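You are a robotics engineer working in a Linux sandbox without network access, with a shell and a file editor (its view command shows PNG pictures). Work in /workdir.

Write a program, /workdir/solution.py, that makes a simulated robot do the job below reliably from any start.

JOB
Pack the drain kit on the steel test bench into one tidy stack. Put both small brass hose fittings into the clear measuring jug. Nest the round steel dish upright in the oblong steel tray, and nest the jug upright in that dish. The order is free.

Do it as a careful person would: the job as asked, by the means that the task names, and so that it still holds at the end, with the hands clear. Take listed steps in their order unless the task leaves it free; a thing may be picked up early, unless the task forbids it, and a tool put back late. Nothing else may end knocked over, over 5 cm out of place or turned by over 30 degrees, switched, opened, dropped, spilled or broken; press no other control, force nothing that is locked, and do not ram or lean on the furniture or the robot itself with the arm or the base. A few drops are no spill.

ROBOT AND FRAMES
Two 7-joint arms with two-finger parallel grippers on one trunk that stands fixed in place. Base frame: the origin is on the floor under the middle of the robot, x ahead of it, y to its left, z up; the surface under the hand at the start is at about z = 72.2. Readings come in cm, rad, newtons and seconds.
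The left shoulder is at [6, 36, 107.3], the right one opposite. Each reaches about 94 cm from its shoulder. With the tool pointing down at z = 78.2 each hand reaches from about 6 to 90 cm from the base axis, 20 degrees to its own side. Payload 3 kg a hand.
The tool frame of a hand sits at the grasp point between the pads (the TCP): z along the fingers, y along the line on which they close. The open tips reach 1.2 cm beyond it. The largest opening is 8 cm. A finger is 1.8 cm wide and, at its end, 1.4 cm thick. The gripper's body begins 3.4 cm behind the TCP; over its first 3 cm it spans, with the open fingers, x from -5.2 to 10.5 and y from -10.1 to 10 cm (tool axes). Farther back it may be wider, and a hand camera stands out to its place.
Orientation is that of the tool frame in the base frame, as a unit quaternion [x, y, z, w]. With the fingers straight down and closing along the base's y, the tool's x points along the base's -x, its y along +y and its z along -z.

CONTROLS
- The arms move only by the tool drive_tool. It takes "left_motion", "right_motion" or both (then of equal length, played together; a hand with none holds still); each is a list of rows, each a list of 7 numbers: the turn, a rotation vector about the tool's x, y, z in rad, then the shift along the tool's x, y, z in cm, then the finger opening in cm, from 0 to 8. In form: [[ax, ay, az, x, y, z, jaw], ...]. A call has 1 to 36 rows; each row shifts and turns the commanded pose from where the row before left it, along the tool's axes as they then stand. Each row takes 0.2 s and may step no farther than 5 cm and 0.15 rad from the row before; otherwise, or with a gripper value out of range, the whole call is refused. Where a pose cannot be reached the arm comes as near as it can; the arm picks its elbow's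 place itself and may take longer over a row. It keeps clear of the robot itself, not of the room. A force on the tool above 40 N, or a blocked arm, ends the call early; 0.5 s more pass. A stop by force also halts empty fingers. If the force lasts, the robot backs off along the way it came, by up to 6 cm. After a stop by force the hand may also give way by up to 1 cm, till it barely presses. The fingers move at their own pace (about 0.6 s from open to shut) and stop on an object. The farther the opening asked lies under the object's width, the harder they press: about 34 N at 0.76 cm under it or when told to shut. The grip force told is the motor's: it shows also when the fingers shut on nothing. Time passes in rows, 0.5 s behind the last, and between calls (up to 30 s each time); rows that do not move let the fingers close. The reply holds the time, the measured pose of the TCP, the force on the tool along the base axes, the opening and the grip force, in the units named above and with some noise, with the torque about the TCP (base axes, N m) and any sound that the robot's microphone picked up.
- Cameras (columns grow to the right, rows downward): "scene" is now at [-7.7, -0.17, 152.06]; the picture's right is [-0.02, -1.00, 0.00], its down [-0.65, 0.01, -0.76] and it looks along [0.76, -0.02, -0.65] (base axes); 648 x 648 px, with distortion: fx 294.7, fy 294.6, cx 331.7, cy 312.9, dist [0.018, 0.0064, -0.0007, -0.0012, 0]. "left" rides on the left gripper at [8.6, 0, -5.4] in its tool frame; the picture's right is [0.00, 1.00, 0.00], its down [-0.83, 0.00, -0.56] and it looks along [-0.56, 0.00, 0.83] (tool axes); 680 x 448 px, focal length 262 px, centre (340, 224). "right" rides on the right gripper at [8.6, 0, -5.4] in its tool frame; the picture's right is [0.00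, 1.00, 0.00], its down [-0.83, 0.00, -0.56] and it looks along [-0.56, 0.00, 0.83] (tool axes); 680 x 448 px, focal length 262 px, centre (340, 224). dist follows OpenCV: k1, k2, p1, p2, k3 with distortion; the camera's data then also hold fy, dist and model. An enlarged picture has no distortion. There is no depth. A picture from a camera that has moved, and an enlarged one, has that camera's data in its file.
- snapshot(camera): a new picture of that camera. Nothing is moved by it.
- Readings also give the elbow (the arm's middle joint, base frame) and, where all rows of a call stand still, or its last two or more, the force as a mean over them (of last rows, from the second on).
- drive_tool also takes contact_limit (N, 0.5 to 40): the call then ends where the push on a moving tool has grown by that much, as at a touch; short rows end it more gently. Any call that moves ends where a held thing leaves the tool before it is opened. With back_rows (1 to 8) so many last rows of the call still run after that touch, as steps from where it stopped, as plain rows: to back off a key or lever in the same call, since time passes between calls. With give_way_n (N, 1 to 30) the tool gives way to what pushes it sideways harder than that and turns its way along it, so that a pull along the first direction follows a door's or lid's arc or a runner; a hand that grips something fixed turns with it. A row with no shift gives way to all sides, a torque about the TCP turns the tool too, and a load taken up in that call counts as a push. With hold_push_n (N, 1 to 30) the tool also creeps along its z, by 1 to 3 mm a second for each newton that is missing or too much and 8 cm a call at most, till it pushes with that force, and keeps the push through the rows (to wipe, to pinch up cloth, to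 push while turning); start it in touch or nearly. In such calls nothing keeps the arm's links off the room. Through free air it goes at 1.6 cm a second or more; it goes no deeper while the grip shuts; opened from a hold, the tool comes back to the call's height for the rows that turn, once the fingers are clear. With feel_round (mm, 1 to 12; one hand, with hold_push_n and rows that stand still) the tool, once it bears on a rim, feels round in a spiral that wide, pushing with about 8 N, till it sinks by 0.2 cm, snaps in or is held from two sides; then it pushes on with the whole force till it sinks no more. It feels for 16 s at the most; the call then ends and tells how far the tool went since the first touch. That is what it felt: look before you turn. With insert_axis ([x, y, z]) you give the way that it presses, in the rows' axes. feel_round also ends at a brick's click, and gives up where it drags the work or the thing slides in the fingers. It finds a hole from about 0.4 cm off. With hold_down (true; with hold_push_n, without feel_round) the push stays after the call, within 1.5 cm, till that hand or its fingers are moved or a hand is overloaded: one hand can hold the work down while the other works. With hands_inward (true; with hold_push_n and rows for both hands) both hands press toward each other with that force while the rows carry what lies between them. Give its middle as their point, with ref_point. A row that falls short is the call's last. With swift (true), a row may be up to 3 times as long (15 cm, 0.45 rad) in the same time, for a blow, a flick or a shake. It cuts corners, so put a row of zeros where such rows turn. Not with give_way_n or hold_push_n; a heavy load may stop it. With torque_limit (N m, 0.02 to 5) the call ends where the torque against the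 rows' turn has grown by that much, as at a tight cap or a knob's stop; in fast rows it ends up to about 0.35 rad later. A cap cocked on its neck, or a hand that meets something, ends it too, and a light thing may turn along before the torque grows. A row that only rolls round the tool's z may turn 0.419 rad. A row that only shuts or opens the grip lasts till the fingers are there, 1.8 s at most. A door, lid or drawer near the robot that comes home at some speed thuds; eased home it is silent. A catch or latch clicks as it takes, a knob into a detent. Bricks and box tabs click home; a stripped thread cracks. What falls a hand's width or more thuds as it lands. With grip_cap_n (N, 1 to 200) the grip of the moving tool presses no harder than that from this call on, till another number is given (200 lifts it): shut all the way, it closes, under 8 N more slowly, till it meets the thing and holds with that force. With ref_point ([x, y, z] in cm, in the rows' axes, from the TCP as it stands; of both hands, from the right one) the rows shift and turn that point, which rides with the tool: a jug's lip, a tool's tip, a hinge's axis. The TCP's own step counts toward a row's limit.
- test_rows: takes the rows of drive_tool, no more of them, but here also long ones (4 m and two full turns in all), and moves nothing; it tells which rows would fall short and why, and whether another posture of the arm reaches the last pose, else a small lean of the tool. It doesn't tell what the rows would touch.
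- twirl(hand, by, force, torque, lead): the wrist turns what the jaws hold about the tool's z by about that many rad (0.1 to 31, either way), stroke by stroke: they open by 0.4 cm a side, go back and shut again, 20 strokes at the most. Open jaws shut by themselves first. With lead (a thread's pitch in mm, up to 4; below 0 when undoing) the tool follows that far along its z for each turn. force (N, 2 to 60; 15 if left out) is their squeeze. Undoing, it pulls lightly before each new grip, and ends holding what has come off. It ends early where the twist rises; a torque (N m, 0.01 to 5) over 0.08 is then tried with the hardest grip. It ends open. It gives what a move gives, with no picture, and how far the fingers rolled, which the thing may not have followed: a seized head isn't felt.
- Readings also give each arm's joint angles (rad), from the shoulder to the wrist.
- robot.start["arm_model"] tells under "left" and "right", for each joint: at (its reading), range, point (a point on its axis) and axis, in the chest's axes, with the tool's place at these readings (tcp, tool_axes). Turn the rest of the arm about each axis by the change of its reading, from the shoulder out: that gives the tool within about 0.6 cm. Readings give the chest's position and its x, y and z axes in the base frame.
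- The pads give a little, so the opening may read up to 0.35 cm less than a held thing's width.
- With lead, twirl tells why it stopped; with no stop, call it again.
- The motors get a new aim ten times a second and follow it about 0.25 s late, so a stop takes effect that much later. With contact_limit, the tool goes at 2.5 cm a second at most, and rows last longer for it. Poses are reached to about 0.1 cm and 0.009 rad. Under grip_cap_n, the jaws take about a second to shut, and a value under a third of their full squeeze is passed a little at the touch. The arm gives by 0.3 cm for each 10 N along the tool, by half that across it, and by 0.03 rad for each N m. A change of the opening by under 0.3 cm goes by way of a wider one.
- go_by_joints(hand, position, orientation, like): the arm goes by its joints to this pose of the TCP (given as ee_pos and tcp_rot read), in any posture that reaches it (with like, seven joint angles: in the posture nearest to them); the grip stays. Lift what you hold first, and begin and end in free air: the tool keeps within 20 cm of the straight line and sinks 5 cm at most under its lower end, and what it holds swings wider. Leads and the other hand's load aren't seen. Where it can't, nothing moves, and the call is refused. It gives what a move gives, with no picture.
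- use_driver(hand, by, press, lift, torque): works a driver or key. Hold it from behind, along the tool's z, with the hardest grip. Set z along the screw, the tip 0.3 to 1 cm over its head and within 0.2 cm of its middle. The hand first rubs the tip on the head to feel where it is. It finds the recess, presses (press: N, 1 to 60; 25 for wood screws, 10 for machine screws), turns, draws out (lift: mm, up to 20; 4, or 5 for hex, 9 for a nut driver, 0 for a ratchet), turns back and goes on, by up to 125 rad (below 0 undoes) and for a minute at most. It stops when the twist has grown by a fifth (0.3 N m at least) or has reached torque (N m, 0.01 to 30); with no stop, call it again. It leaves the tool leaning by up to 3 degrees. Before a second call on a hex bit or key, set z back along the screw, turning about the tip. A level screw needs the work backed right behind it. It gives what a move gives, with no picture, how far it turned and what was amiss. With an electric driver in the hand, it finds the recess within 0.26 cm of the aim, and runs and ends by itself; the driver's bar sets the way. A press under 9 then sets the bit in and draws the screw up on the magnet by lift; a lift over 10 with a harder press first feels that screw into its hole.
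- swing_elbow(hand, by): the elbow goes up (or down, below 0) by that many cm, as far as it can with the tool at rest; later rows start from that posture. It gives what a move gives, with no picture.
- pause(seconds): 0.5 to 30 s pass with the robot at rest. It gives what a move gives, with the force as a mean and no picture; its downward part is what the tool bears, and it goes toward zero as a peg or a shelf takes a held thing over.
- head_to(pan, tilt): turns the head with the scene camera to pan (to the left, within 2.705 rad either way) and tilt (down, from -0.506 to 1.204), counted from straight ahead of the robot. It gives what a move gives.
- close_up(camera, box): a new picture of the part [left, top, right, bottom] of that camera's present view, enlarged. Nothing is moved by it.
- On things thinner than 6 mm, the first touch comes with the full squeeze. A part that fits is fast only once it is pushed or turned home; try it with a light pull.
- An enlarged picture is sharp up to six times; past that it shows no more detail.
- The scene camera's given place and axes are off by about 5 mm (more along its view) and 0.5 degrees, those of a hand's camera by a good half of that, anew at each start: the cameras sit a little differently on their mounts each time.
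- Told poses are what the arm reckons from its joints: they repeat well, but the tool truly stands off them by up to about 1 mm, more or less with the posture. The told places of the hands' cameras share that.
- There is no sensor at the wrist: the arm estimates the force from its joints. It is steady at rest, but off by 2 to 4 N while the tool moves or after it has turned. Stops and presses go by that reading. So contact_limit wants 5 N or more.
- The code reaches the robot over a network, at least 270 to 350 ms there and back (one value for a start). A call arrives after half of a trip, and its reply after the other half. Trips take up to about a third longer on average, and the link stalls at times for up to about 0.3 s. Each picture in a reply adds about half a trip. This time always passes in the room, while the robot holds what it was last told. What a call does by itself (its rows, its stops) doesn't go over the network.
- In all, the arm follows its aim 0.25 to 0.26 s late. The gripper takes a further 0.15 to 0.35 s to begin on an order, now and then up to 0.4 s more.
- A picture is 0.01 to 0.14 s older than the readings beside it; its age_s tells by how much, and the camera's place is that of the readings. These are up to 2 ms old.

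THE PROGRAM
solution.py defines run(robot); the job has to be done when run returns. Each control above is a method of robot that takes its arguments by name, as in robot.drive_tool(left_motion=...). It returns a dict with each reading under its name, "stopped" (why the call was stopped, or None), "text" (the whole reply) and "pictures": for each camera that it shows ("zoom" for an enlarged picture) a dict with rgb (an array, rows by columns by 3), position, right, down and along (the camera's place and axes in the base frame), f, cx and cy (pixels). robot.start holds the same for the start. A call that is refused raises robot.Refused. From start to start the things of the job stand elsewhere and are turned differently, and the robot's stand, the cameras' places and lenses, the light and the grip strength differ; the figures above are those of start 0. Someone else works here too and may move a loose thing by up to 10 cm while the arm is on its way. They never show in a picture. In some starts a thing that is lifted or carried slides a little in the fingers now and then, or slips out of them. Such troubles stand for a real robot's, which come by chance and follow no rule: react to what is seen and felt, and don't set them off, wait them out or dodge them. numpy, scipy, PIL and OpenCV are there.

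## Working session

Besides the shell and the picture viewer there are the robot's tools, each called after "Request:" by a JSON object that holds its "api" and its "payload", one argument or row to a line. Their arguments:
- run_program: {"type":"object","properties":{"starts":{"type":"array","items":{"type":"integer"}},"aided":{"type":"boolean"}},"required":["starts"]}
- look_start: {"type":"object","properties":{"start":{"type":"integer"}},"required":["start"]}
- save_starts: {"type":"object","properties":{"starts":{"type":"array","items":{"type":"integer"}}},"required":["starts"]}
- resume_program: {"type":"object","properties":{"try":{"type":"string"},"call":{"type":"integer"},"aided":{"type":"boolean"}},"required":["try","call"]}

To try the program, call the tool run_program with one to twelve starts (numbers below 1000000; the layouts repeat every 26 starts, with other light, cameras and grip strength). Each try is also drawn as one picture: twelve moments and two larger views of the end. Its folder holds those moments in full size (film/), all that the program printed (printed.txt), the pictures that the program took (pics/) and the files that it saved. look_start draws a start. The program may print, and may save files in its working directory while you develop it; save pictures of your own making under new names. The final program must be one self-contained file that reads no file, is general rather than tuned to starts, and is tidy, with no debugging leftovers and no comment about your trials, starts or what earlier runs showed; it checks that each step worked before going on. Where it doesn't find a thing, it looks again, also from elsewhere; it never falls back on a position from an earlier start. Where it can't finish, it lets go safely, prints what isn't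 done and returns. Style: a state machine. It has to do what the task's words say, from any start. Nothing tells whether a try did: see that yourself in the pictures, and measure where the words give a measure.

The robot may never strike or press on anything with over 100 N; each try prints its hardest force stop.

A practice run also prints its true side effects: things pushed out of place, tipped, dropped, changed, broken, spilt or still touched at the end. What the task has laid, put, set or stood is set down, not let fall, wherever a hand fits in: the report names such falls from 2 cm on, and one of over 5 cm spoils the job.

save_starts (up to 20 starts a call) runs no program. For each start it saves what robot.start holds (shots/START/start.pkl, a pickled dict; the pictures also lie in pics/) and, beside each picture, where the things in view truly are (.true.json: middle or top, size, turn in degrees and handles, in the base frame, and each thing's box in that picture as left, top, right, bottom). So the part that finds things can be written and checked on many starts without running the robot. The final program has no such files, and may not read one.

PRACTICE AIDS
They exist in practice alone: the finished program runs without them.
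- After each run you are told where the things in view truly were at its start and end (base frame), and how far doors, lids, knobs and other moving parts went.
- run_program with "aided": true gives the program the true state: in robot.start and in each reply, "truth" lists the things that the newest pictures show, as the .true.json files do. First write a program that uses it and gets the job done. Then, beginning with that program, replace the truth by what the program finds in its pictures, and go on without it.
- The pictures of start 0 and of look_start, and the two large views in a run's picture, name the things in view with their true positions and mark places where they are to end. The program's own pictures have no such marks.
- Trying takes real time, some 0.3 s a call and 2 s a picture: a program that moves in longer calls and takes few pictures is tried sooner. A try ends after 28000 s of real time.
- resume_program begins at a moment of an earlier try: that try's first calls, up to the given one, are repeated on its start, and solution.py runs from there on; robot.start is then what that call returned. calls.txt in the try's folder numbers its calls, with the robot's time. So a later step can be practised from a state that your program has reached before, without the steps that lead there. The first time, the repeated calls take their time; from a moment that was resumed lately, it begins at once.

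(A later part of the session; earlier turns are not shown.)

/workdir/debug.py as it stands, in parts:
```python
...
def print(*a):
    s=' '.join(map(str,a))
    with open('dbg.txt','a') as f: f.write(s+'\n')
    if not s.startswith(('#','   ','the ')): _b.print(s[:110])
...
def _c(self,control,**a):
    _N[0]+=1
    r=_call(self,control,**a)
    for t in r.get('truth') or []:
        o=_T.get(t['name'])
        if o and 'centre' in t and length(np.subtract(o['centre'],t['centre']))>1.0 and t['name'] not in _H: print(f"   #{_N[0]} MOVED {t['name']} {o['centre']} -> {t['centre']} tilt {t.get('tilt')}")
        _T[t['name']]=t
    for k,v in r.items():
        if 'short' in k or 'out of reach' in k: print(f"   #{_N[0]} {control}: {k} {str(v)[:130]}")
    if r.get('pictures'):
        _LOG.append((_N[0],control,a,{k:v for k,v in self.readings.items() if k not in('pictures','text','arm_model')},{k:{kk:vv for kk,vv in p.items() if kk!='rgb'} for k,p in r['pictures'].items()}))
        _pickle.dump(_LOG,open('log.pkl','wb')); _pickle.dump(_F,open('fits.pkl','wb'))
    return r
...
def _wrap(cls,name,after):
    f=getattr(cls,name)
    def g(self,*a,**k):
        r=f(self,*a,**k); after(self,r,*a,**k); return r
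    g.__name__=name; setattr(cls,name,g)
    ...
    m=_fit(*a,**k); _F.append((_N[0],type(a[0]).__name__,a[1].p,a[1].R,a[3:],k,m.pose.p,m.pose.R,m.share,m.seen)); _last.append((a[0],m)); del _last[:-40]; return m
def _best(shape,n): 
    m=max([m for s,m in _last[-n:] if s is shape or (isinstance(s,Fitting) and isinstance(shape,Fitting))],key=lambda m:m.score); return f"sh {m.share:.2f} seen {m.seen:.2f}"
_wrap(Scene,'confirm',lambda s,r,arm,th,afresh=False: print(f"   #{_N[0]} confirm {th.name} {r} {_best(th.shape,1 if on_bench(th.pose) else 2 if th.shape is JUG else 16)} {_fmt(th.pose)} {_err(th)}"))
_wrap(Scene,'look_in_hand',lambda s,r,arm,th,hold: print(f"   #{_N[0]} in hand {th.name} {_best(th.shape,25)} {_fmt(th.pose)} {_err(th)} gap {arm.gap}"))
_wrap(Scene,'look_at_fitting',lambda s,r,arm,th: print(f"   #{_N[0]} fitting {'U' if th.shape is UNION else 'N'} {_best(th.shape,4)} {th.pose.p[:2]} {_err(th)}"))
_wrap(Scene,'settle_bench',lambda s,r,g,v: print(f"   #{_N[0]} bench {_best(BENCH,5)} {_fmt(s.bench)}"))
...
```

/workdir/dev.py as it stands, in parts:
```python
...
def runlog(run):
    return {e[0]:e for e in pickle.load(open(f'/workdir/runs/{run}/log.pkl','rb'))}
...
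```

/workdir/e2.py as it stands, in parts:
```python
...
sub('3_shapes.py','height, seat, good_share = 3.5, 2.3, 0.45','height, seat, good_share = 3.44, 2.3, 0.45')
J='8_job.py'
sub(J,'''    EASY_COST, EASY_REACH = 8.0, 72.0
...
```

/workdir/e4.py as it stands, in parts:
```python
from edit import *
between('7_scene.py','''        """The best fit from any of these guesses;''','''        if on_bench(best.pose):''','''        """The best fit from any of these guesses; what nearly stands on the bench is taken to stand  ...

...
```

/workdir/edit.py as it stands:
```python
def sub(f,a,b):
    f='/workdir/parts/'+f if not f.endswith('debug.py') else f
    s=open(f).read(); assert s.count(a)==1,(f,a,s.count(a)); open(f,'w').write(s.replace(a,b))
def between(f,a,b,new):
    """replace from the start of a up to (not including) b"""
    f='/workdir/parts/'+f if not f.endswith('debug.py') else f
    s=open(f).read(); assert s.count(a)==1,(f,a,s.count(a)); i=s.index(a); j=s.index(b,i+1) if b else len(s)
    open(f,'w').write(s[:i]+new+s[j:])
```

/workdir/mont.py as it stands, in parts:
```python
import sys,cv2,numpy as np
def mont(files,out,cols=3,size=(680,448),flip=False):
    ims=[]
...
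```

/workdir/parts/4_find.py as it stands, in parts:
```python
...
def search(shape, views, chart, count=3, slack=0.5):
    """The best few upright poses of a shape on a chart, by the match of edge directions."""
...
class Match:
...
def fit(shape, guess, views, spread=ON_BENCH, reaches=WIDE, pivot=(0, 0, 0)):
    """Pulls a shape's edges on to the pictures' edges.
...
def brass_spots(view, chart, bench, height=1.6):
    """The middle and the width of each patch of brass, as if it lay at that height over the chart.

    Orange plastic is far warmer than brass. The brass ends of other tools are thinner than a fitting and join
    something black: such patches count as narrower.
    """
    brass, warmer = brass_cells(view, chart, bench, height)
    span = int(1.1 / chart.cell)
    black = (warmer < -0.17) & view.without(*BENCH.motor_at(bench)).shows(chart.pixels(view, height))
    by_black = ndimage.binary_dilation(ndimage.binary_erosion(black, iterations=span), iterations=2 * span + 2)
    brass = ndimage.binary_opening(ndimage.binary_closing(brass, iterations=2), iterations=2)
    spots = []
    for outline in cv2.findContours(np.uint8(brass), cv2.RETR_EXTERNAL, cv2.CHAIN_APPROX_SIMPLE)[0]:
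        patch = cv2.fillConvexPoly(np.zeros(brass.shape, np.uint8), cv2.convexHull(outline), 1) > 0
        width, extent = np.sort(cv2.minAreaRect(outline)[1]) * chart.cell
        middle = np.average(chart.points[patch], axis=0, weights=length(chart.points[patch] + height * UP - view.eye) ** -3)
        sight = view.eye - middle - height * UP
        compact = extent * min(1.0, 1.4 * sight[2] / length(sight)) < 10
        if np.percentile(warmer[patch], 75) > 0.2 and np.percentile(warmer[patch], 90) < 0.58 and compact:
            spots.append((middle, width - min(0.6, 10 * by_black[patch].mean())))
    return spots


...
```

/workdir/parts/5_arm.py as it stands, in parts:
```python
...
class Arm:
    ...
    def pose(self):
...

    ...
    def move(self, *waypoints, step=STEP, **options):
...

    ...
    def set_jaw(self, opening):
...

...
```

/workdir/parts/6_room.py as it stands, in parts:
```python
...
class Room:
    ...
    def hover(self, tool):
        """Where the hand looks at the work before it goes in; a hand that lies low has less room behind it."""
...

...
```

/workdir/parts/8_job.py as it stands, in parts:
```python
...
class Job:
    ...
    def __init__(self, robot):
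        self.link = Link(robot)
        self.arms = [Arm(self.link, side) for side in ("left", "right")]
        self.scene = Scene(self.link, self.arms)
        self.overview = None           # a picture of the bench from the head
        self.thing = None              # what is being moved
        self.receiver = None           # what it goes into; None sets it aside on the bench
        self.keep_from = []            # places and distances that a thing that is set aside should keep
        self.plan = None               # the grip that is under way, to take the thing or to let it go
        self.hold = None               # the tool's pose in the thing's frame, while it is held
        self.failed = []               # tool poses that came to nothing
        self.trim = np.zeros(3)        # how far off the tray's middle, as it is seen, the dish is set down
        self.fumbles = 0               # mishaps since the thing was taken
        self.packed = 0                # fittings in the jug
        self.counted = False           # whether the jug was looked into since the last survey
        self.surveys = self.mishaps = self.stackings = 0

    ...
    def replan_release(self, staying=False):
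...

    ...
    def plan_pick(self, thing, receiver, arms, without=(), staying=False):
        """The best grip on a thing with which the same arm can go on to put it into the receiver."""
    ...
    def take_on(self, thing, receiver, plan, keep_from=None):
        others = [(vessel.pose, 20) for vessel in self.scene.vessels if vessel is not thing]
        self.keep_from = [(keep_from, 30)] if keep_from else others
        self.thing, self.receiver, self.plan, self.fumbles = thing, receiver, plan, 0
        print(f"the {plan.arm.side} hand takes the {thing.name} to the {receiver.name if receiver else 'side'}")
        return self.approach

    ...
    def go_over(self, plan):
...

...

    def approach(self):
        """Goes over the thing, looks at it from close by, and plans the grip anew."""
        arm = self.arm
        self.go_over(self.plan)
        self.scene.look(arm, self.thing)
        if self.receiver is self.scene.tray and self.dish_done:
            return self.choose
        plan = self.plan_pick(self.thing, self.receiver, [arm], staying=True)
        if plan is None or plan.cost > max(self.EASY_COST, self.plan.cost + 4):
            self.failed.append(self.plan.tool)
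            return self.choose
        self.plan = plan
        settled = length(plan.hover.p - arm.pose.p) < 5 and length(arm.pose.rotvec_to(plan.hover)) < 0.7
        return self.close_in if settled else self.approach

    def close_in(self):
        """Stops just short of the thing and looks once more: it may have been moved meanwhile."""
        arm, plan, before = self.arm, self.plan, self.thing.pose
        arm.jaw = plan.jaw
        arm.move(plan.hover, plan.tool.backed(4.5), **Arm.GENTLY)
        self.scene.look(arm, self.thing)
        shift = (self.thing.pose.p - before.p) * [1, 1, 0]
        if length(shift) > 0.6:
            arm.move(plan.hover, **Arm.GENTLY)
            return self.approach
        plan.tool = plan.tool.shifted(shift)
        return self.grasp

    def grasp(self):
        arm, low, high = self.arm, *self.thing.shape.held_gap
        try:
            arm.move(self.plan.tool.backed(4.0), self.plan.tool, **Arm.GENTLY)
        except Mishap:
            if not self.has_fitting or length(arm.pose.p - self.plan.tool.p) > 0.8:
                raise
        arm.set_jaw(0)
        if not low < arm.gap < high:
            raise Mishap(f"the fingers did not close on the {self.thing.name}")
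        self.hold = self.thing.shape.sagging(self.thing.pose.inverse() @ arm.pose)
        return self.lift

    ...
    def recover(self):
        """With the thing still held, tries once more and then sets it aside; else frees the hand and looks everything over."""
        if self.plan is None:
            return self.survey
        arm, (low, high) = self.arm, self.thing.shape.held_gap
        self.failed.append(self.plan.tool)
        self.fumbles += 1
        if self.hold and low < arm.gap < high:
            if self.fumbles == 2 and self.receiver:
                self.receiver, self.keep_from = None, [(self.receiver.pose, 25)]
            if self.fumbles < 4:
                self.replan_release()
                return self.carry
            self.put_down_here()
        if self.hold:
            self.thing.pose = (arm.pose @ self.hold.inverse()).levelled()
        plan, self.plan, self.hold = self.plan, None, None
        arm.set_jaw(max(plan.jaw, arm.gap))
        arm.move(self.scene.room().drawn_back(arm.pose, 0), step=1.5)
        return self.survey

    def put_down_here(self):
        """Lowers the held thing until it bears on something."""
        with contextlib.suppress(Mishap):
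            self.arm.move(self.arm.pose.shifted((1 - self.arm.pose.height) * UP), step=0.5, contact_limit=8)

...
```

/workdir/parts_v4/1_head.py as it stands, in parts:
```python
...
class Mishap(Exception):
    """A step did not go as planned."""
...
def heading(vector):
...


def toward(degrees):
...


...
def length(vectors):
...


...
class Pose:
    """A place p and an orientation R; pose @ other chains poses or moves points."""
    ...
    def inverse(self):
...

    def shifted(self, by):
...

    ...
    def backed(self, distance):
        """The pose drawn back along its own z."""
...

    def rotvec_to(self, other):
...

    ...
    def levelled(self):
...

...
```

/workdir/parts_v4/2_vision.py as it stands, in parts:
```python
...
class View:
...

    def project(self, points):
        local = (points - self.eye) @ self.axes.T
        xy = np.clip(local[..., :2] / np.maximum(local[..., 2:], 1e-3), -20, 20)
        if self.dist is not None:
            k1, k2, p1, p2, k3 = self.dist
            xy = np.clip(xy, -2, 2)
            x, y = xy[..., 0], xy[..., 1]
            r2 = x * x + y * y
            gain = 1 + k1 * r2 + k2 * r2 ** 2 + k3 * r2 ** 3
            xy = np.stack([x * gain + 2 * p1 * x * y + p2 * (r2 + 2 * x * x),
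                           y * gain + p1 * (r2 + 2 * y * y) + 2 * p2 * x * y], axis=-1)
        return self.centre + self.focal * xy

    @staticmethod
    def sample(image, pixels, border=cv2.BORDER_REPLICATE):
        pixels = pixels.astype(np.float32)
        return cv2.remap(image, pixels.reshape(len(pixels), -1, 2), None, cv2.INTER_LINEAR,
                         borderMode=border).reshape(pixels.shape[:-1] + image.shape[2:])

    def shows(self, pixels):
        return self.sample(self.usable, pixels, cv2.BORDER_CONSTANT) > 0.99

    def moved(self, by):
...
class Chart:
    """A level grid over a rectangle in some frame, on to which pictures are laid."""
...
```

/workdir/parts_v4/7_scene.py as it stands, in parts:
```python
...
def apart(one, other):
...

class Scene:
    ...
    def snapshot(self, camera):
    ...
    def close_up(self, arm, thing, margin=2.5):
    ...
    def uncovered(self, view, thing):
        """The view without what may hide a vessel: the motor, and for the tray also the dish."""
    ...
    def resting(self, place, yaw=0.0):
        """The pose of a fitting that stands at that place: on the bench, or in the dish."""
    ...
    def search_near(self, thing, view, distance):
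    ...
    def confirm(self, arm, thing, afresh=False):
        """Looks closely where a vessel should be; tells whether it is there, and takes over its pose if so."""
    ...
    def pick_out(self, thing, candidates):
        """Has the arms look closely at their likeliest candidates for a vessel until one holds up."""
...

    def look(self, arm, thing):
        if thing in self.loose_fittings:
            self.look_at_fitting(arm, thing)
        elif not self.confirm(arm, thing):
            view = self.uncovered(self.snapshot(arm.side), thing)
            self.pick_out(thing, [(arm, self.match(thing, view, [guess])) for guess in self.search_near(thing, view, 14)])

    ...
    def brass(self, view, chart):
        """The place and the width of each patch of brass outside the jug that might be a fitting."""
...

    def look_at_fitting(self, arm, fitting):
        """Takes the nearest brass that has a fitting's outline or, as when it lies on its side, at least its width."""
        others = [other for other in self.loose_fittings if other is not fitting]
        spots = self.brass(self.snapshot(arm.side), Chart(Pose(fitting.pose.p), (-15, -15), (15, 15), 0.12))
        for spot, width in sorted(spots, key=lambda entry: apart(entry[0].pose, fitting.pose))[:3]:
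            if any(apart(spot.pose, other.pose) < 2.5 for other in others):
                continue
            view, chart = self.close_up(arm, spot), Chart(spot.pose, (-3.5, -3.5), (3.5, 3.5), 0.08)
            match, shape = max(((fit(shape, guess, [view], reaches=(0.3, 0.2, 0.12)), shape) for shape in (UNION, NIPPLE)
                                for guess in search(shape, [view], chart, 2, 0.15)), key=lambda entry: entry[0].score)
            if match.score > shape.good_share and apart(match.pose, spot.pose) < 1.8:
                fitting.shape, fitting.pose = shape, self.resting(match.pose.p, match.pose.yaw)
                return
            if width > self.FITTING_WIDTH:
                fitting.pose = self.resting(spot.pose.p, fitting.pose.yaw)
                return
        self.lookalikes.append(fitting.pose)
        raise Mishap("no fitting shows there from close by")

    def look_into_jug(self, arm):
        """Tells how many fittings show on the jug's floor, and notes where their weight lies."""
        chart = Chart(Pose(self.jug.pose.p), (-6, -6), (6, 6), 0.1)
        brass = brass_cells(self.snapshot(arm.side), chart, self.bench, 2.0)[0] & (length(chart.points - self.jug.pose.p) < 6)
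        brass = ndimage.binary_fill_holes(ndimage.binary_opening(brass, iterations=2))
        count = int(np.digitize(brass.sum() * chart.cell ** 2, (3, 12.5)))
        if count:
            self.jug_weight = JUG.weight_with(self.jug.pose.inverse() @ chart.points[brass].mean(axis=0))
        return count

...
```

```bash
cd /workdir && python - <<'E'
from edit import *
sub('2_vision.py','''    def project(self, points):''','''    def steepness(self, point):
        """The sine of the angle at which the camera looks down on a point."""
        return (self.eye - point) @ UP / length(self.eye - point)

    def project(self, points):''')
sub('4_find.py','''        sight = view.eye - middle - height * UP
        compact = extent * min(1.0, 1.4 * sight[2] / length(sight)) < 10
''','''        compact = extent * min(1.0, 1.4 * view.steepness(middle + height * UP)) < 10
''')
between('7_scene.py','    def look(self, arm, thing):','    @staticmethod\n    def fit_in_hand','''    def glance(self, arm, thing):
        return self.confirm_fitting(arm, thing) if thing in self.loose_fittings else self.confirm(arm, thing)

    def look(self, arm, thing):
        """Finds a thing where it should be or somewhere around there."""
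        if self.glance(arm, thing):
            return
        if thing in self.loose_fittings:
            self.lookalikes.append(thing.pose)
            raise Mishap("no fitting shows there from close by")
        view = self.uncovered(self.snapshot(arm.side), thing)
        self.pick_out(thing, [(arm, self.match(thing, view, [guess])) for guess in self.search_near(thing, view, 14)])

''')
between('7_scene.py','    def look_at_fitting(self','    def look_into_jug','''    def outline_fitting(self, arm, spot):
        """The best fit of either fitting's outline to a patch of brass, and which of them that is."""
        view, chart = self.close_up(arm, spot), Chart(spot.pose, (-3.5, -3.5), (3.5, 3.5), 0.08)
        return max(((fit(shape, guess, [view], reaches=(0.3, 0.2, 0.12)), shape) for shape in (UNION, NIPPLE)
                    for guess in search(shape, [view], chart, 2, 0.15)), key=lambda entry: entry[0].score)

    def confirm_fitting(self, arm, fitting):
        """Takes the nearest brass that has a fitting's outline or, as when it lies on its side, at least its width.

        A camera that is low down shows no useful outline, and tells the distance only roughly.
        """
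        view, others = self.snapshot(arm.side), [other for other in self.loose_fittings if other is not fitting]
        spots = self.brass(view, Chart(Pose(fitting.pose.p), (-15, -15), (15, 15), 0.12))
        for spot, width in sorted(spots, key=lambda entry: apart(entry[0].pose, fitting.pose))[:3]:
            place = spot.pose.p
            if any(apart(spot.pose, other.pose) < 2.5 for other in others):
                continue
            if view.steepness(place + 1.6 * UP) > 0.47:
                match, shape = self.outline_fitting(arm, spot)
                if match.score > shape.good_share and apart(match.pose, spot.pose) < 1.8:
                    fitting.shape, fitting.pose = shape, self.resting(match.pose.p, match.pose.yaw)
                    return True
            else:
                sight = toward(heading(place - view.eye))
                place = place - np.clip((place - fitting.pose.p) @ sight, -1, 1) * sight
            if width > self.FITTING_WIDTH:
                fitting.pose = self.resting(place, fitting.pose.yaw)
                return True
        return False

''')
between('8_job.py','    def approach(self):','    def grasp(self):','''    def approach(self):
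        """Goes over the thing, looks at it from close by, and plans the grip anew."""
        arm, before = self.arm, self.thing.pose
        self.go_over(self.plan)
        self.scene.look(arm, self.thing)
        if self.receiver is self.scene.tray and self.dish_done:
            return self.choose
        plan = self.plan_pick(self.thing, self.receiver, [arm], staying=True)
        if plan is None or plan.cost > max(self.EASY_COST, self.plan.cost + 4):
            self.failed.append(self.plan.tool)
            return self.choose
        self.plan = plan
        if apart(before, self.thing.pose) > 3:
            return self.approach
        if length(plan.hover.p - arm.pose.p) > 5 or length(arm.pose.rotvec_to(plan.hover)) > 0.7:
            self.go_over(plan)
        return self.close_in

    def close_in(self):
        """Stops just short of the thing and looks once more: it may have been moved meanwhile.

        Where this look has already raised a false alarm, the one from above counts.
        """
        arm, plan, thing, before = self.arm, self.plan, self.thing, self.thing.pose
        arm.jaw = plan.jaw
        arm.move(plan.hover, plan.tool.backed(4.5), **Arm.GENTLY)
        if self.scene.glance(arm, thing) and apart(before, thing.pose) < 0.6:
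            plan.tool = plan.tool.shifted((thing.pose.p - before.p) * [1, 1, 0])
            return self.grasp
        thing.pose = before
        if any(apart(before, place) < 0.7 for place in self.alarms):
            return self.grasp
        self.alarms.append(before)
        arm.move(plan.hover, **Arm.GENTLY)
        return self.approach

''')
sub('8_job.py','''        self.trim = np.zeros(3) ''','''        self.alarms = []               # places from which the thing seemed to be gone as the hand closed in
        self.trim = np.zeros(3) ''')
sub('8_job.py','''self.thing, self.receiver, self.plan, self.fumbles = thing, receiver, plan, 0''','''self.thing, self.receiver, self.plan, self.alarms, self.fumbles = thing, receiver, plan, [], 0''')
sub('debug.py',"""_wrap(Scene,'look_at_fitting',lambda s,r,arm,th: print(f"   #{_N[0]} fitting ""","""_wrap(Scene,'confirm_fitting',lambda s,r,arm,th: print(f"   #{_N[0]} fitting{'' if r else ' NOT'} """)
sub('debug.py','''def _best(shape,n): 
    m=max([m for s,m in _last[-n:] if s is shape or (isinstance(s,Fitting) and isinstance(shape,Fitting))],key=lambda m:m.score); return''','''def _best(shape,n): 
    m=max([m for s,m in _last[-n:] if s is shape or (isinstance(s,Fitting) and isinstance(shape,Fitting))],key=lambda m:m.score,default=Match(None,0,0)); return''')
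sub('debug.py','''    for k,v in r.items():
''','''    if control=='swing_elbow': print(f"   #{_N[0]} elbow {a['hand']} {r[a['hand']+'_joint angles']}")
    for l in r.get('text','').split('\\n'):
        if 'leant' in l or 'hardest press' in l: print(f"#{_N[0]} TEXT {l[:200]}"); _b.print('TEXT',_N[0],l[:100])
    if 'left_elbow' in r and (r['left_elbow'][1]>52 or abs(r['left_joint angles'][2])>1.2 or abs(r['right_joint angles'][2])>1.2): print(f"   #{_N[0]} TWIST {r['left_elbow']} {r['left_joint angles'][2]} {r['right_joint angles'][2]}")
    for k,v in r.items():
''')
E
./build.sh; sed -n '/#17[0-9] t/,/#2[01][0-9] t/p' runs/031_start26/dbg.txt | cut -c1-190 | head -40; grep -v '^   #' runs/031_start36/dbg.txt | cut -c1-150
```

```text
1775 solution.py
#171 t380 release gap 0.28 F [-1.3  1.5 -2.1] at [77.56 19.65 77.65]
   #174 confirm dish True sh 0.88 seen 1.00 [83.83 17.13 74.58] y-5 t0.3 err [-0.08 -0.17  0.08] truetilt 0
#174 t384 choose gap 1.57 F [ 0.1 -0.1 -1.2] at [73.02 21.19 90.72]
the left hand takes the jug to the dish
#174 t384 approach left cost 0.0 [61.25  6.33 84.45] lean 4 yaw 38 jaw 3.0 j5 -0.0
   #177 confirm jug True sh 0.63 seen 1.00 [57.71 10.76 72.2 ] y-139 t0.0 err [-0.19 -0.14  0.  ] truetilt 0 dyaw -1.4
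#177 t390 close_in gap 2.97 F [ 0.7  0.4 -0.8] at [61.91  5.6  98.51]
   #179 confirm jug True sh 0.54 seen 0.91 [57.74 10.67 72.2 ] y-140 t0.0 err [-0.16 -0.23  0.  ] truetilt 0 dyaw -2.3
#179 t397 grasp left cost 0.0 [61.39  6.42 84.45] lean 4 yaw 41 jaw 3.0 j5 -0.0
#181 t402 lift gap 0.42 F [ 0.7 -1.9 -0.5] at [61.39  6.48 84.37]
lift: the jug is not in the fingers
#182 t404 recover gap 1.57 F [ 0.8 -0.8 -0.2] at [61.42  6.48 88.45]
   #183 MOVED brass hose nipple [62.4, 8.8, 75.6] -> [58.4, 10.4, 74.3] tilt 0
   #183 MOVED brass hose union [59.4, 7.2, 74.9] -> [54.8, 9.3, 74.1] tilt 0
   #183 MOVED measuring jug [58.7, 7.0, 81.0] -> [56.0, 8.2, 79.4] tilt 0
#184 t406 survey 
   #190 bench sh 0.53 seen 1.03 [ 50.95 -34.15  72.2 ] y0 t0.0
   #191 confirm dish True sh 0.91 seen 1.00 [83.75 17.34 74.47] y0 t0.3 err [-0.15  0.03 -0.03] truetilt 0
   #192 confirm tray True sh 0.73 seen 0.56 [84.13 17.69 72.2 ] y89 t0.0 err [0.23 0.39 0.  ] truetilt 0 dyaw 0.2
   #193 confirm jug True sh 0.63 seen 0.92 [56.55  9.67 72.2 ] y-117 t0.0 err [-0.15  0.17  0.  ] truetilt 0 dyaw 1.3
   fittings [] doubtful 0 clutter 706
#193 t418 choose 
the left hand takes the jug to the dish
#193 t418 approach left cost 0.0 [61.56  7.15 84.45] lean 4 yaw -117 jaw 3.0 j5 0.0
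   #198 confirm jug True sh 0.50 seen 1.00 [56.98  9.59 72.2 ] y-118 t0.0 err [0.28 0.09 0.  ] truetilt 0 dyaw 0.3
#198 t441 close_in gap 3.02 F [-1.5 -0.9 -0.4] at [62.44  6.73 98.38]
   #200 confirm jug True sh 0.56 seen 0.87 [57.04  9.6  72.2 ] y-123 t0.0 err [0.34 0.1  0.  ] truetilt 0 dyaw -4.9
#200 t447 grasp left cost 0.0 [62.    7.   84.45] lean 4 yaw -118 jaw 3.0 j5 -0.0
#0 t0 first_look [array([-0.08, -0.19, -0.24]), array([0.18, 0.2 , 0.28])]
#0 t0 survey 
   fittings [(array([62.63,  8.79]), 'union err [ 0.03 -0.01] dyaw -17 tilt 0'), (array([ 53.62, -46.98]), 'nipple err [ 0.12 -0.18] dyaw -21 tilt 0')
#9 t14 choose 
the right hand takes the fitting to the jug
#9 t14 approach right cost 0.0 [62.63  8.79 74.  ] lean 0 yaw 30 jaw 5.2 j5 -0.0
#15 t37 close_in gap 5.2 F [0.6 0.1 1.3] at [62.64  8.84 87.94]
#19 t51 approach right cost 0.6 [62.66  8.83 74.  ] lean 0 yaw 46 jaw 5.2 j5 -0.0
#23 t53 close_in gap 5.2 F [-0.9  0.9 -1.8] at [62.68  8.81 87.98]
#26 t61 grasp right cost 0.2 [57.2   8.89 74.09] lean 10 yaw 48 jaw 5.2 j5 -0.0
#28 t67 lift gap 3.36 F [ 0.3 -0.4 -1. ] at [57.17  8.86 74.12]
#29 t68 carry right cost 0.0 [ 60.05 -10.43  84.3 ] lean 0 yaw 63 jaw 4.6 j5 -0.0
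#32 t74 drop_in right cost 0.0 [ 60.35 -10.59  84.3 ] lean 0 yaw 63 jaw 4.6 j5 -0.0
#36 t83 choose gap 4.55 F [-1.4 -2.3  0.6] at [ 60.33 -10.6   98.31]
the right hand takes the fitting to the jug
#36 t83 approach right cost 0.6 [ 53.62 -46.98  74.09] lean 10 yaw -30 jaw 5.2 j5 -0.2
#41 t90 close_in gap 5.15 F [ 0.9 -2.8 -0.9] at [ 51.62 -45.66  87.91]
#44 t98 grasp right cost 0.8 [ 53.61 -46.84  74.09] lean 10 yaw -9 jaw 5.2 j5 0.1
#46 t104 lift gap 2.97 F [ 1.4  0.6 -1.5] at [ 53.67 -46.9   74.08]
#47 t106 carry right cost 0.0 [ 60.35 -10.59  84.3 ] lean 0 yaw 67 jaw 4.6 j5 -0.0
#50 t113 drop_in right cost 0.0 [ 60.34 -10.61  84.3 ] lean 0 yaw 67 jaw 4.6 j5 -0.0
#54 t122 choose gap 4.55 F [ 0.4  3.3 -1.2] at [ 60.38 -10.61  98.39]
the left hand takes the dish to the tray
#54 t122 approach left cost 0.3 [71.43 40.46 75.3 ] lean 13 yaw 75 jaw 3.0 j5 -0.1
#60 t139 close_in gap 2.99 F [ 1.8 -0.8 -1.4] at [74.51 39.67 88.96]
#62 t145 grasp left cost 0.3 [71.5  40.46 75.3 ] lean 13 yaw 76 jaw 3.0 j5 -0.1
#64 t150 lift gap 0.55 F [-2.4 -0.5  2.8] at [71.45 40.57 75.48]
#66 t152 carry left cost 0.3 [78.61  9.04 77.87] lean 19 yaw -44 jaw 1.6 j5 -0.3
#71 t163 perch left cost 0.4 [78.47  8.95 77.76] lean 20 yaw -44 jaw 1.6 j5 -0.3
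#75 t170 release gap 0.44 F [-1.   0.7 -1.5] at [78.56  8.98 77.71]
#78 t175 choose gap 1.63 F [-0.8 -0.3 -2.1] at [75.45  5.39 90.82]
the left hand takes the jug to the dish
#78 t175 approach left cost 0.0 [ 54.75 -11.01  84.45] lean 4 yaw -86 jaw 3.0 j5 -0.1
#81 t182 close_in gap 3.04 F [ 1.7 -1.5 -2.4] at [ 53.84 -11.11  98.62]
#83 t189 grasp left cost 0.0 [ 54.55 -10.67  84.45] lean 4 yaw -89 jaw 3.0 j5 -0.1
#85 t193 lift gap 0.39 F [ 0.9 -0.5  0.3] at [ 54.54 -10.61  84.47]
#88 t195 carry left cost 0.0 [80.98 19.43 89.62] lean 4 yaw -164 jaw 2.2 j5 0.0
#93 t204 set_down left cost 0.0 [81.3  19.47 89.55] lean 5 yaw -163 jaw 2.2 j5 0.1
   touch True [-1.4, -0.5, 0.3, -0.9, 0.4, -0.1, 0.1, -0.1, 1.4, 4.6]
#104 t226 release gap 0.32 F [ 0.1 -1.7  5.2] at [81.36 19.49 89.67]
#108 t231 choose gap 2.23 F [ 0.1 -1.   2. ] at [ 80.8   20.44 103.47]
the left hand takes the jug to the side
#108 t231 approach left cost 1.2 [82.66 20.14 87.8 ] lean 7 yaw 24 jaw 3.0 j5 0.0
#112 t243 close_in gap 3.01 F [0.3 0.  6.5] at [ 81.16  20.68 101.82]
#114 t249 grasp left cost 1.2 [82.53 19.9  88.2 ] lean 6 yaw 24 jaw 3.0 j5 0.0
#116 t254 lift gap 0.46 F [ 0.2 -0.3 -1.2] at [82.48 19.91 88.2 ]
#118 t256 carry left cost 1.0 [68.2   8.5  84.49] lean 13 yaw -21 jaw 2.2 j5 0.1
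#121 t262 set_down left cost 0.0 [68.15  8.42 84.55] lean 13 yaw -20 jaw 2.2 j5 0.1
   touch True [-2.9, -2.9, -2.8, -1.9, -1.9, -0.9, -1.8, -0.9, 3.4]
#131 t279 release gap 0.41 F [-1.4 -1.3  4.2] at [68.17  8.51 84.77]
#134 t284 choose gap 2.23 F [-0.6 -1.1 -0.2] at [65.81 10.58 98.17]
the left hand takes the dish to the tray
#134 t284 approach left cost 1.2 [78.02 18.51 77.88] lean 12 yaw 53 jaw 3.0 j5 0.2
#138 t292 close_in gap 3.01 F [ 2.1 -1.3  0.4] at [77.   21.34 91.53]
#140 t299 grasp left cost 1.6 [78.39 18.85 77.9 ] lean 12 yaw 47 jaw 3.0 j5 0.2
#142 t304 lift gap 0.37 F [-0.8 -0.5  3.2] at [78.39 18.88 78.1 ]
#144 t306 carry left cost 1.4 [78.14 19.1  77.66] lean 19 yaw 48 jaw 1.6 j5 0.3
#148 t310 perch left cost 1.4 [78.34 18.6  77.66] lean 19 yaw 48 jaw 1.6 j5 0.3
#152 t318 release gap 0.28 F [-1.2  0.5 -0.7] at [78.42 18.53 77.67]
#155 t322 choose gap 1.56 F [-0.3 -0.8  0.2] at [75.32 21.95 90.82]
the left hand takes the jug to the dish
#155 t322 approach left cost 0.1 [62.96 -1.31 84.45] lean 4 yaw -34 jaw 3.0 j5 -0.1
#158 t332 close_in gap 2.97 F [ 0.9 -1.1 -0.9] at [62.36 -2.05 98.37]
#160 t338 grasp left cost 0.0 [63.27 -1.6  84.45] lean 4 yaw -31 jaw 3.0 j5 -0.1
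#162 t344 lift gap 0.37 F [-0.8  0.9 -1.6] at [63.26 -1.6  84.45]
#165 t346 carry left cost 0.2 [78.66 10.99 88.1 ] lean 4 yaw -60 jaw 2.2 j5 -0.1
#170 t352 set_down left cost 0.2 [78.77 11.05 88.09] lean 4 yaw -60 jaw 2.2 j5 -0.1
   touch True [-2.5, -3.7, -2.7, -2.0, -3.2, -2.1, -1.7, -2.3, -0.3, 1.4]
#181 t374 release gap 0.37 F [-0.2  0.4  1.8] at [78.76 11.06 88.12]
#185 t380 choose gap 2.16 F [1.6 1.2 0. ] at [ 77.86  10.57 101.95]
#185 t380 wind_up 
The drain kit is packed.
```

```bash
cd /workdir && sed -n '/#66 t/,/#112 t/p;/#144 t/,$p' runs/031_start36/dbg.txt | cut -c1-200; python - <<'E'
from dev import *
L=runlog('031_start26'); print([n for n in L if 175<n<192])
import os; print(sorted(os.listdir('runs/031_start26/film')))
E
sed -n 178,186p runs/031_start26/calls.txt
```

```text
#66 t152 carry left cost 0.3 [78.61  9.04 77.87] lean 19 yaw -44 jaw 1.6 j5 -0.3
   #70 in hand dish sh 0.81 seen 0.76 [83.3  14.37 77.64] y-117 t0.3 err [ 0.01  0.16 -0.06] truetilt 1 gap 0.44
   #71 confirm tray True sh 0.78 seen 0.41 [83.11 14.24 72.2 ] y113 t0.0 err [0.01 0.14 0.  ] truetilt 0 dyaw -179.7
#71 t163 perch left cost 0.4 [78.47  8.95 77.76] lean 20 yaw -44 jaw 1.6 j5 -0.3
   #73 perch sh 0.81/0.84 seen 0.38 rel [-0.01  0.04  6.54] tilt 0.1 true [0.  0.  6.5] tilt 0 cam [ 4.15 11.35 12.94] trayh -0.13
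#75 t170 release gap 0.44 F [-1.   0.7 -1.5] at [78.56  8.98 77.71]
   #78 confirm dish True sh 0.87 seen 1.00 [83.21 14.23 74.49] y113 t0.4 err [-0.    0.12 -0.01] truetilt 0
#78 t175 choose gap 1.63 F [-0.8 -0.3 -2.1] at [75.45  5.39 90.82]
the left hand takes the jug to the dish
#78 t175 approach left cost 0.0 [ 54.75 -11.01  84.45] lean 4 yaw -86 jaw 3.0 j5 -0.1
   #81 confirm jug True sh 0.67 seen 1.00 [ 60.16 -10.64  72.2 ] y91 t0.0 err [-0.04  0.16  0.  ] truetilt 0 dyaw -1.7
#81 t182 close_in gap 3.04 F [ 1.7 -1.5 -2.4] at [ 53.84 -11.11  98.62]
   #83 confirm jug True sh 0.60 seen 0.85 [ 60.15 -10.54  72.2 ] y91 t0.0 err [-0.05  0.26  0.  ] truetilt 0 dyaw -2.4
#83 t189 grasp left cost 0.0 [ 54.55 -10.67  84.45] lean 4 yaw -89 jaw 3.0 j5 -0.1
   #85 MOVED brass hose nipple [60.2, -10.9, 77.3] -> [61.3, -9.1, 77.0] tilt 48
#85 t193 lift gap 0.39 F [ 0.9 -0.5  0.3] at [ 54.54 -10.61  84.47]
   #87 in hand jug sh 0.64 seen 0.74 [ 60.02 -10.21  74.62] y93 t1.4 err [-0.08  0.29  0.02] truetilt 1 dyaw -7.7 gap 0.32
   #88 in jug 2 area 17.7 mid [ 0.04 -2.46] true [array([ 0.82, -1.35]), array([ 1.57, -2.2 ])]
#88 t195 carry left cost 0.0 [80.98 19.43 89.62] lean 4 yaw -164 jaw 2.2 j5 0.0
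   #91 in hand jug sh 0.60 seen 0.75 [83.13 14.43 80.8 ] y23 t0.5 err [ 0.23  0.23 -0.  ] truetilt 1 dyaw -3.7 gap 0.32
   #92 in jug 2 area 15.3 mid [-0.54 -2.76] true [array([ 0.67, -1.48]), array([ 1.2 , -2.26])]
   #93 confirm dish True sh 0.52 seen 1.00 [83.34 14.28 74.41] y113 t0.6 err [ 0.12  0.17 -0.09] truetilt 0
#93 t204 set_down left cost 0.0 [81.3  19.47 89.55] lean 5 yaw -163 jaw 2.2 j5 0.1
   touch True [-1.4, -0.5, 0.3, -0.9, 0.4, -0.1, 0.1, -0.1, 1.4, 4.6]
#104 t226 release gap 0.32 F [ 0.1 -1.7  5.2] at [81.36 19.49 89.67]
   #107 confirm dish True sh 0.71 seen 1.00 [83.19 14.16 74.47] y113 t7.3 err [ 0.12  0.1  -0.04] truetilt 7
   #108 confirm jug True sh 0.39 seen 1.00 [83.44 14.27 75.45] y23 t7.1 err [ 0.04  0.17 -0.45] truetilt 7 dyaw -3.3
#108 t231 choose gap 2.23 F [ 0.1 -1.   2. ] at [ 80.8   20.44 103.47]
the left hand takes the jug to the side
#108 t231 approach left cost 1.2 [82.66 20.14 87.8 ] lean 7 yaw 24 jaw 3.0 j5 0.0
   #112 confirm jug True sh 0.60 seen 1.00 [83.24 14.22 75.81] y23 t7.7 err [-0.16  0.12 -0.09] truetilt 7 dyaw -2.7
#112 t243 close_in gap 3.01 F [0.3 0.  6.5] at [ 81.16  20.68 101.82]
#144 t306 carry left cost 1.4 [78.14 19.1  77.66] lean 19 yaw 48 jaw 1.6 j5 0.3
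   #147 in hand dish sh 0.79 seen 0.70 [83.11 14.13 80.23] y106 t0.1 err [ 0.11 -0.07 -0.07] truetilt 0 gap 0.28
   #148 confirm tray True sh 0.92 seen 0.46 [83.31 13.69 72.2 ] y113 t0.0 err [ 0.11 -0.01  0.  ] truetilt 0 dyaw 179.6
#148 t310 perch left cost 1.4 [78.34 18.6  77.66] lean 19 yaw 48 jaw 1.6 j5 0.3
   #150 perch sh 0.80/0.69 seen 0.37 rel [0.14 0.04 6.59] tilt 0.1 true [ 0.09 -0.04  6.5 ] tilt 0 cam [ 4.57 11.12 12.99] trayh -0.14
#152 t318 release gap 0.28 F [-1.2  0.5 -0.7] at [78.42 18.53 77.67]
   #155 confirm dish True sh 0.82 seen 1.00 [83.28 13.64 74.52] y106 t0.3 err [-0.01 -0.05  0.02] truetilt 0
#155 t322 choose gap 1.56 F [-0.3 -0.8  0.2] at [75.32 21.95 90.82]
the left hand takes the jug to the dish
#155 t322 approach left cost 0.1 [62.96 -1.31 84.45] lean 4 yaw -34 jaw 3.0 j5 -0.1
   #158 confirm jug True sh 0.54 seen 1.00 [66.18  3.21 72.2 ] y-31 t0.0 err [-0.02  0.01  0.  ] truetilt 0 dyaw -14.5
#158 t332 close_in gap 2.97 F [ 0.9 -1.1 -0.9] at [62.36 -2.05 98.37]
   #160 confirm jug True sh 0.60 seen 0.92 [66.11  3.22 72.2 ] y-13 t0.0 err [-0.09  0.02  0.  ] truetilt 0 dyaw 3.5
#160 t338 grasp left cost 0.0 [63.27 -1.6  84.45] lean 4 yaw -31 jaw 3.0 j5 -0.1
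#162 t344 lift gap 0.37 F [-0.8  0.9 -1.6] at [63.26 -1.6  84.45]
   #164 in hand jug sh 0.73 seen 0.59 [65.97  3.1  76.25] y-11 t0.6 err [-0.23  0.1   0.05] truetilt 0 dyaw 4.7 gap 0.37
   #165 in jug 2 area 17.9 mid [ 2.12 -1.77] true [array([ 0.49, -1.43]), array([ 0.86, -2.27])]
#165 t346 carry left cost 0.2 [78.66 10.99 88.1 ] lean 4 yaw -60 jaw 2.2 j5 -0.1
   #168 in hand jug sh 0.70 seen 0.59 [83.55 13.86 80.79] y-42 t0.5 err [-0.15  0.16  0.09] truetilt 0 dyaw 3.2 gap 0.37
   #169 in jug 2 area 16.9 mid [ 2.26 -1.86] true [array([ 0.55, -1.52]), array([ 0.93, -2.39])]
   #170 confirm dish True sh 0.66 seen 1.00 [83.24 13.79 74.48] y113 t0.6 err [-0.04  0.09 -0.02] truetilt 0
#170 t352 set_down left cost 0.2 [78.77 11.05 88.09] lean 4 yaw -60 jaw 2.2 j5 -0.1
   touch True [-2.5, -3.7, -2.7, -2.0, -3.2, -2.1, -1.7, -2.3, -0.3, 1.4]
#181 t374 release gap 0.37 F [-0.2  0.4  1.8] at [78.76 11.06 88.12]
   #184 confirm dish True sh 0.76 seen 1.00 [83.3  13.75 74.47] y112 t0.6 err [ 0.01  0.07 -0.03] truetilt 0
   #185 confirm jug True sh 0.61 seen 1.00 [83.7  13.82 75.86] y-44 t0.2 err [-0.1   0.12 -0.04] truetilt 0 dyaw 2.4
#185 t380 choose gap 2.16 F [1.6 1.2 0. ] at [ 77.86  10.57 101.95]
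#185 t380 wind_up 
The drain kit is packed.
[177, 179, 189, 190, 191]
['00_0s.png', '01_31s.png', '02_53s.png', '03_80s.png', '04_108s.png', '05_141s.png', '06_171s.png', '07_218s.png', '08_269s.png', '09_339s.png', '10_404s.png', '11_496s.png']
178 396.8 s drive_tool
179 397.1 s close_up
180 399.9 s drive_tool
181 401.7 s drive_tool
182 403.5 s drive_tool
183 404.9 s drive_tool
184 406.3 s drive_tool
185 406.6 s test_rows
186 411.6 s drive_tool
```

View /workdir/runs/031_start26/film/10_404s.png

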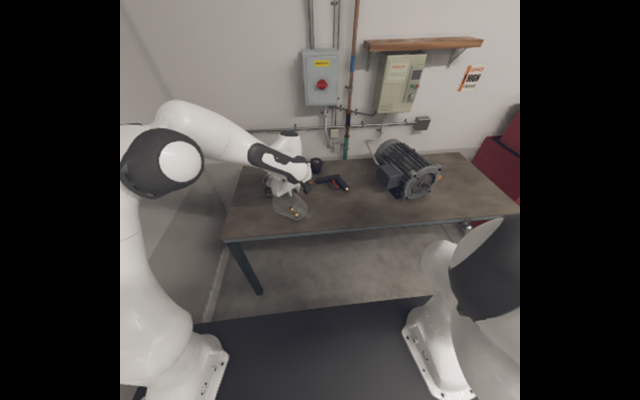

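```bash
cd /workdir && for f in runs/0[23]*/dbg.txt; do grep -H -B1 -A3 'not in the fingers\|does not hang\|leaves\|left the' $f | cut -c6-190; done | grep -v '^$' | head -90; grep -L . runs/02[5-8]*/dbg.txt 2>/dev/null | head -0; grep -H 'not in the fingers\|does not hang\|slip' runs/02[0-7]*/printed.txt | cut -c1-170 | head -20
```

```text
028_start11/dbg.txt-#56 t142 carry left cost 0.2 [84.96 21.7  77.85] lean 20 yaw 31 jaw 1.6 j5 0.3
028_start11/dbg.txt:carry: the left arm stopped: stopped in row 19 (left hand): the held thing left the tool; the commanded pose is now the measured one
028_start11/dbg.txt-#58 t147 recover gap 0.0 F [-0.2  1.5  3.7] at [75.84 22.7  81.01]
028_start11/dbg.txt-#60 t150 survey 
028_start11/dbg.txt-   #66 bench sh 0.44 seen 1.06 [ 50.95 -29.04  72.2 ] y0 t0.0
028_start6/dbg.txt-#19 t50 carry right cost 0.0 [ 51.89 -10.19  84.3 ] lean 0 yaw 75 jaw 4.6 j5 0.0
028_start6/dbg.txt:carry: the right arm stopped: stopped in row 11 (right hand): the held thing left the tool; the commanded pose is now the measured one
028_start6/dbg.txt-#21 t53 recover gap 0.0 F [-0.7 -0.6 -1.7] at [51.8  9.9 90.6]
028_start6/dbg.txt-#23 t56 survey 
028_start6/dbg.txt-   #29 bench sh 0.37 seen 1.07 [ 46.08 -34.29  72.2 ] y0 t0.0
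030_start22/dbg.txt-#53 t116 lift gap 2.99 F [-0.7 -0.6  0.7] at [ 69.08 -29.18  73.97]
030_start22/dbg.txt:lift: the right arm stopped: stopped in row 8 (right hand): the held thing left the tool; the commanded pose is now the measured one
030_start22/dbg.txt-#54 t119 recover gap 0.0 F [-1.3  0.4  0.2] at [ 69.11 -29.23  80.06]
030_start22/dbg.txt-#56 t122 survey 
030_start22/dbg.txt-   #62 bench sh 0.70 seen 1.05 [ 56.14 -29.5   72.2 ] y0 t0.0
031_start26/dbg.txt-#58 t149 carry right cost 0.0 [56.94 -8.83 84.3 ] lean 0 yaw 71 jaw 4.6 j5 0.0
031_start26/dbg.txt:carry: the right arm stopped: stopped in row 14 (right hand): the held thing left the tool; the commanded pose is now the measured one
031_start26/dbg.txt-#60 t153 recover gap 0.0 F [ 1.4 -0.2 -0.3] at [ 58.92 -32.22  91.38]
031_start26/dbg.txt-#62 t156 survey 
031_start26/dbg.txt-   #68 bench sh 0.42 seen 1.55 [ 50.8  -34.06  72.2 ] y0 t0.0
031_start26/dbg.txt-#181 t402 lift gap 0.42 F [ 0.7 -1.9 -0.5] at [61.39  6.48 84.37]
031_start26/dbg.txt:lift: the jug is not in the fingers
031_start26/dbg.txt-#182 t404 recover gap 1.57 F [ 0.8 -0.8 -0.2] at [61.42  6.48 88.45]
031_start26/dbg.txt-   #183 MOVED brass hose nipple [62.4, 8.8, 75.6] -> [58.4, 10.4, 74.3] tilt 0
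031_start26/dbg.txt-   #183 MOVED brass hose union [59.4, 7.2, 74.9] -> [54.8, 9.3, 74.1] tilt 0
031_start32/dbg.txt-#21 t59 carry right cost 0.0 [ 51.94 -10.38  84.3 ] lean 0 yaw 74 jaw 4.6 j5 -0.0
031_start32/dbg.txt:carry: the right arm stopped: stopped in row 17 (right hand): the held thing left the tool; the commanded pose is now the measured one
031_start32/dbg.txt-#23 t64 recover gap 0.0 F [-0.1  0.1  1.2] at [52.22  0.01 90.54]
031_start32/dbg.txt-#25 t67 survey 
031_start32/dbg.txt-   #31 bench sh 0.58 seen 1.08 [ 46.15 -34.13  72.2 ] y-0 t0.0
031_start34/dbg.txt-#22 t59 carry left cost 0.0 [ 52.17 -19.71  84.3 ] lean 0 yaw -100 jaw 4.6 j5 -0.0
031_start34/dbg.txt:carry: the left arm stopped: stopped in row 1 (left hand): the held thing left the tool; the commanded pose is now the measured one
031_start34/dbg.txt-#24 t61 recover gap 0.0 F [-2.2  0.5 -1.7] at [66.95 -5.56 78.1 ]
031_start34/dbg.txt-#26 t63 survey 
031_start34/dbg.txt-   #32 bench sh 0.52 seen 1.05 [ 46.08 -34.39  72.2 ] y0 t0.0
runs/023_start0/printed.txt:lift: the fitting is not in the fingers
runs/024_start0/printed.txt:lift: the fitting is not in the fingers
```

```bash
cd /workdir && python - <<'E'
from edit import *
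between('8_job.py','        if self.hold and low < arm.gap < high:','        plan, self.plan, self.hold = self.plan, None, None','''        if self.hold:
            arm.set_jaw(0)
            if low < arm.gap < high and self.fumbles < 4:
                if self.fumbles == 2 and self.receiver:
                    self.receiver, self.keep_from = None, [(self.receiver.pose, 25)]
                self.replan_release()
                return self.carry
            if arm.gap > low:
                self.put_down_here()
            self.thing.pose = (arm.pose @ self.hold.inverse()).levelled()
''')
E
sed -n '/def recover/,/def put_down/p' parts/8_job.py; ./build.sh
```

```text
    def recover(self):
        """With the thing still held, tries once more and then sets it aside; else frees the hand and looks everything over."""
        if self.plan is None:
            return self.survey
        arm, (low, high) = self.arm, self.thing.shape.held_gap
        self.failed.append(self.plan.tool)
        self.fumbles += 1
        if self.hold:
            arm.set_jaw(0)
            if low < arm.gap < high and self.fumbles < 4:
                if self.fumbles == 2 and self.receiver:
                    self.receiver, self.keep_from = None, [(self.receiver.pose, 25)]
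                self.replan_release()
                return self.carry
            if arm.gap > low:
                self.put_down_here()
            self.thing.pose = (arm.pose @ self.hold.inverse()).levelled()
        plan, self.plan, self.hold = self.plan, None, None
        arm.set_jaw(max(plan.jaw, arm.gap))
        arm.move(self.scene.room().drawn_back(arm.pose, 0), step=1.5)
        return self.survey

    def put_down_here(self):
1776 solution.py
```

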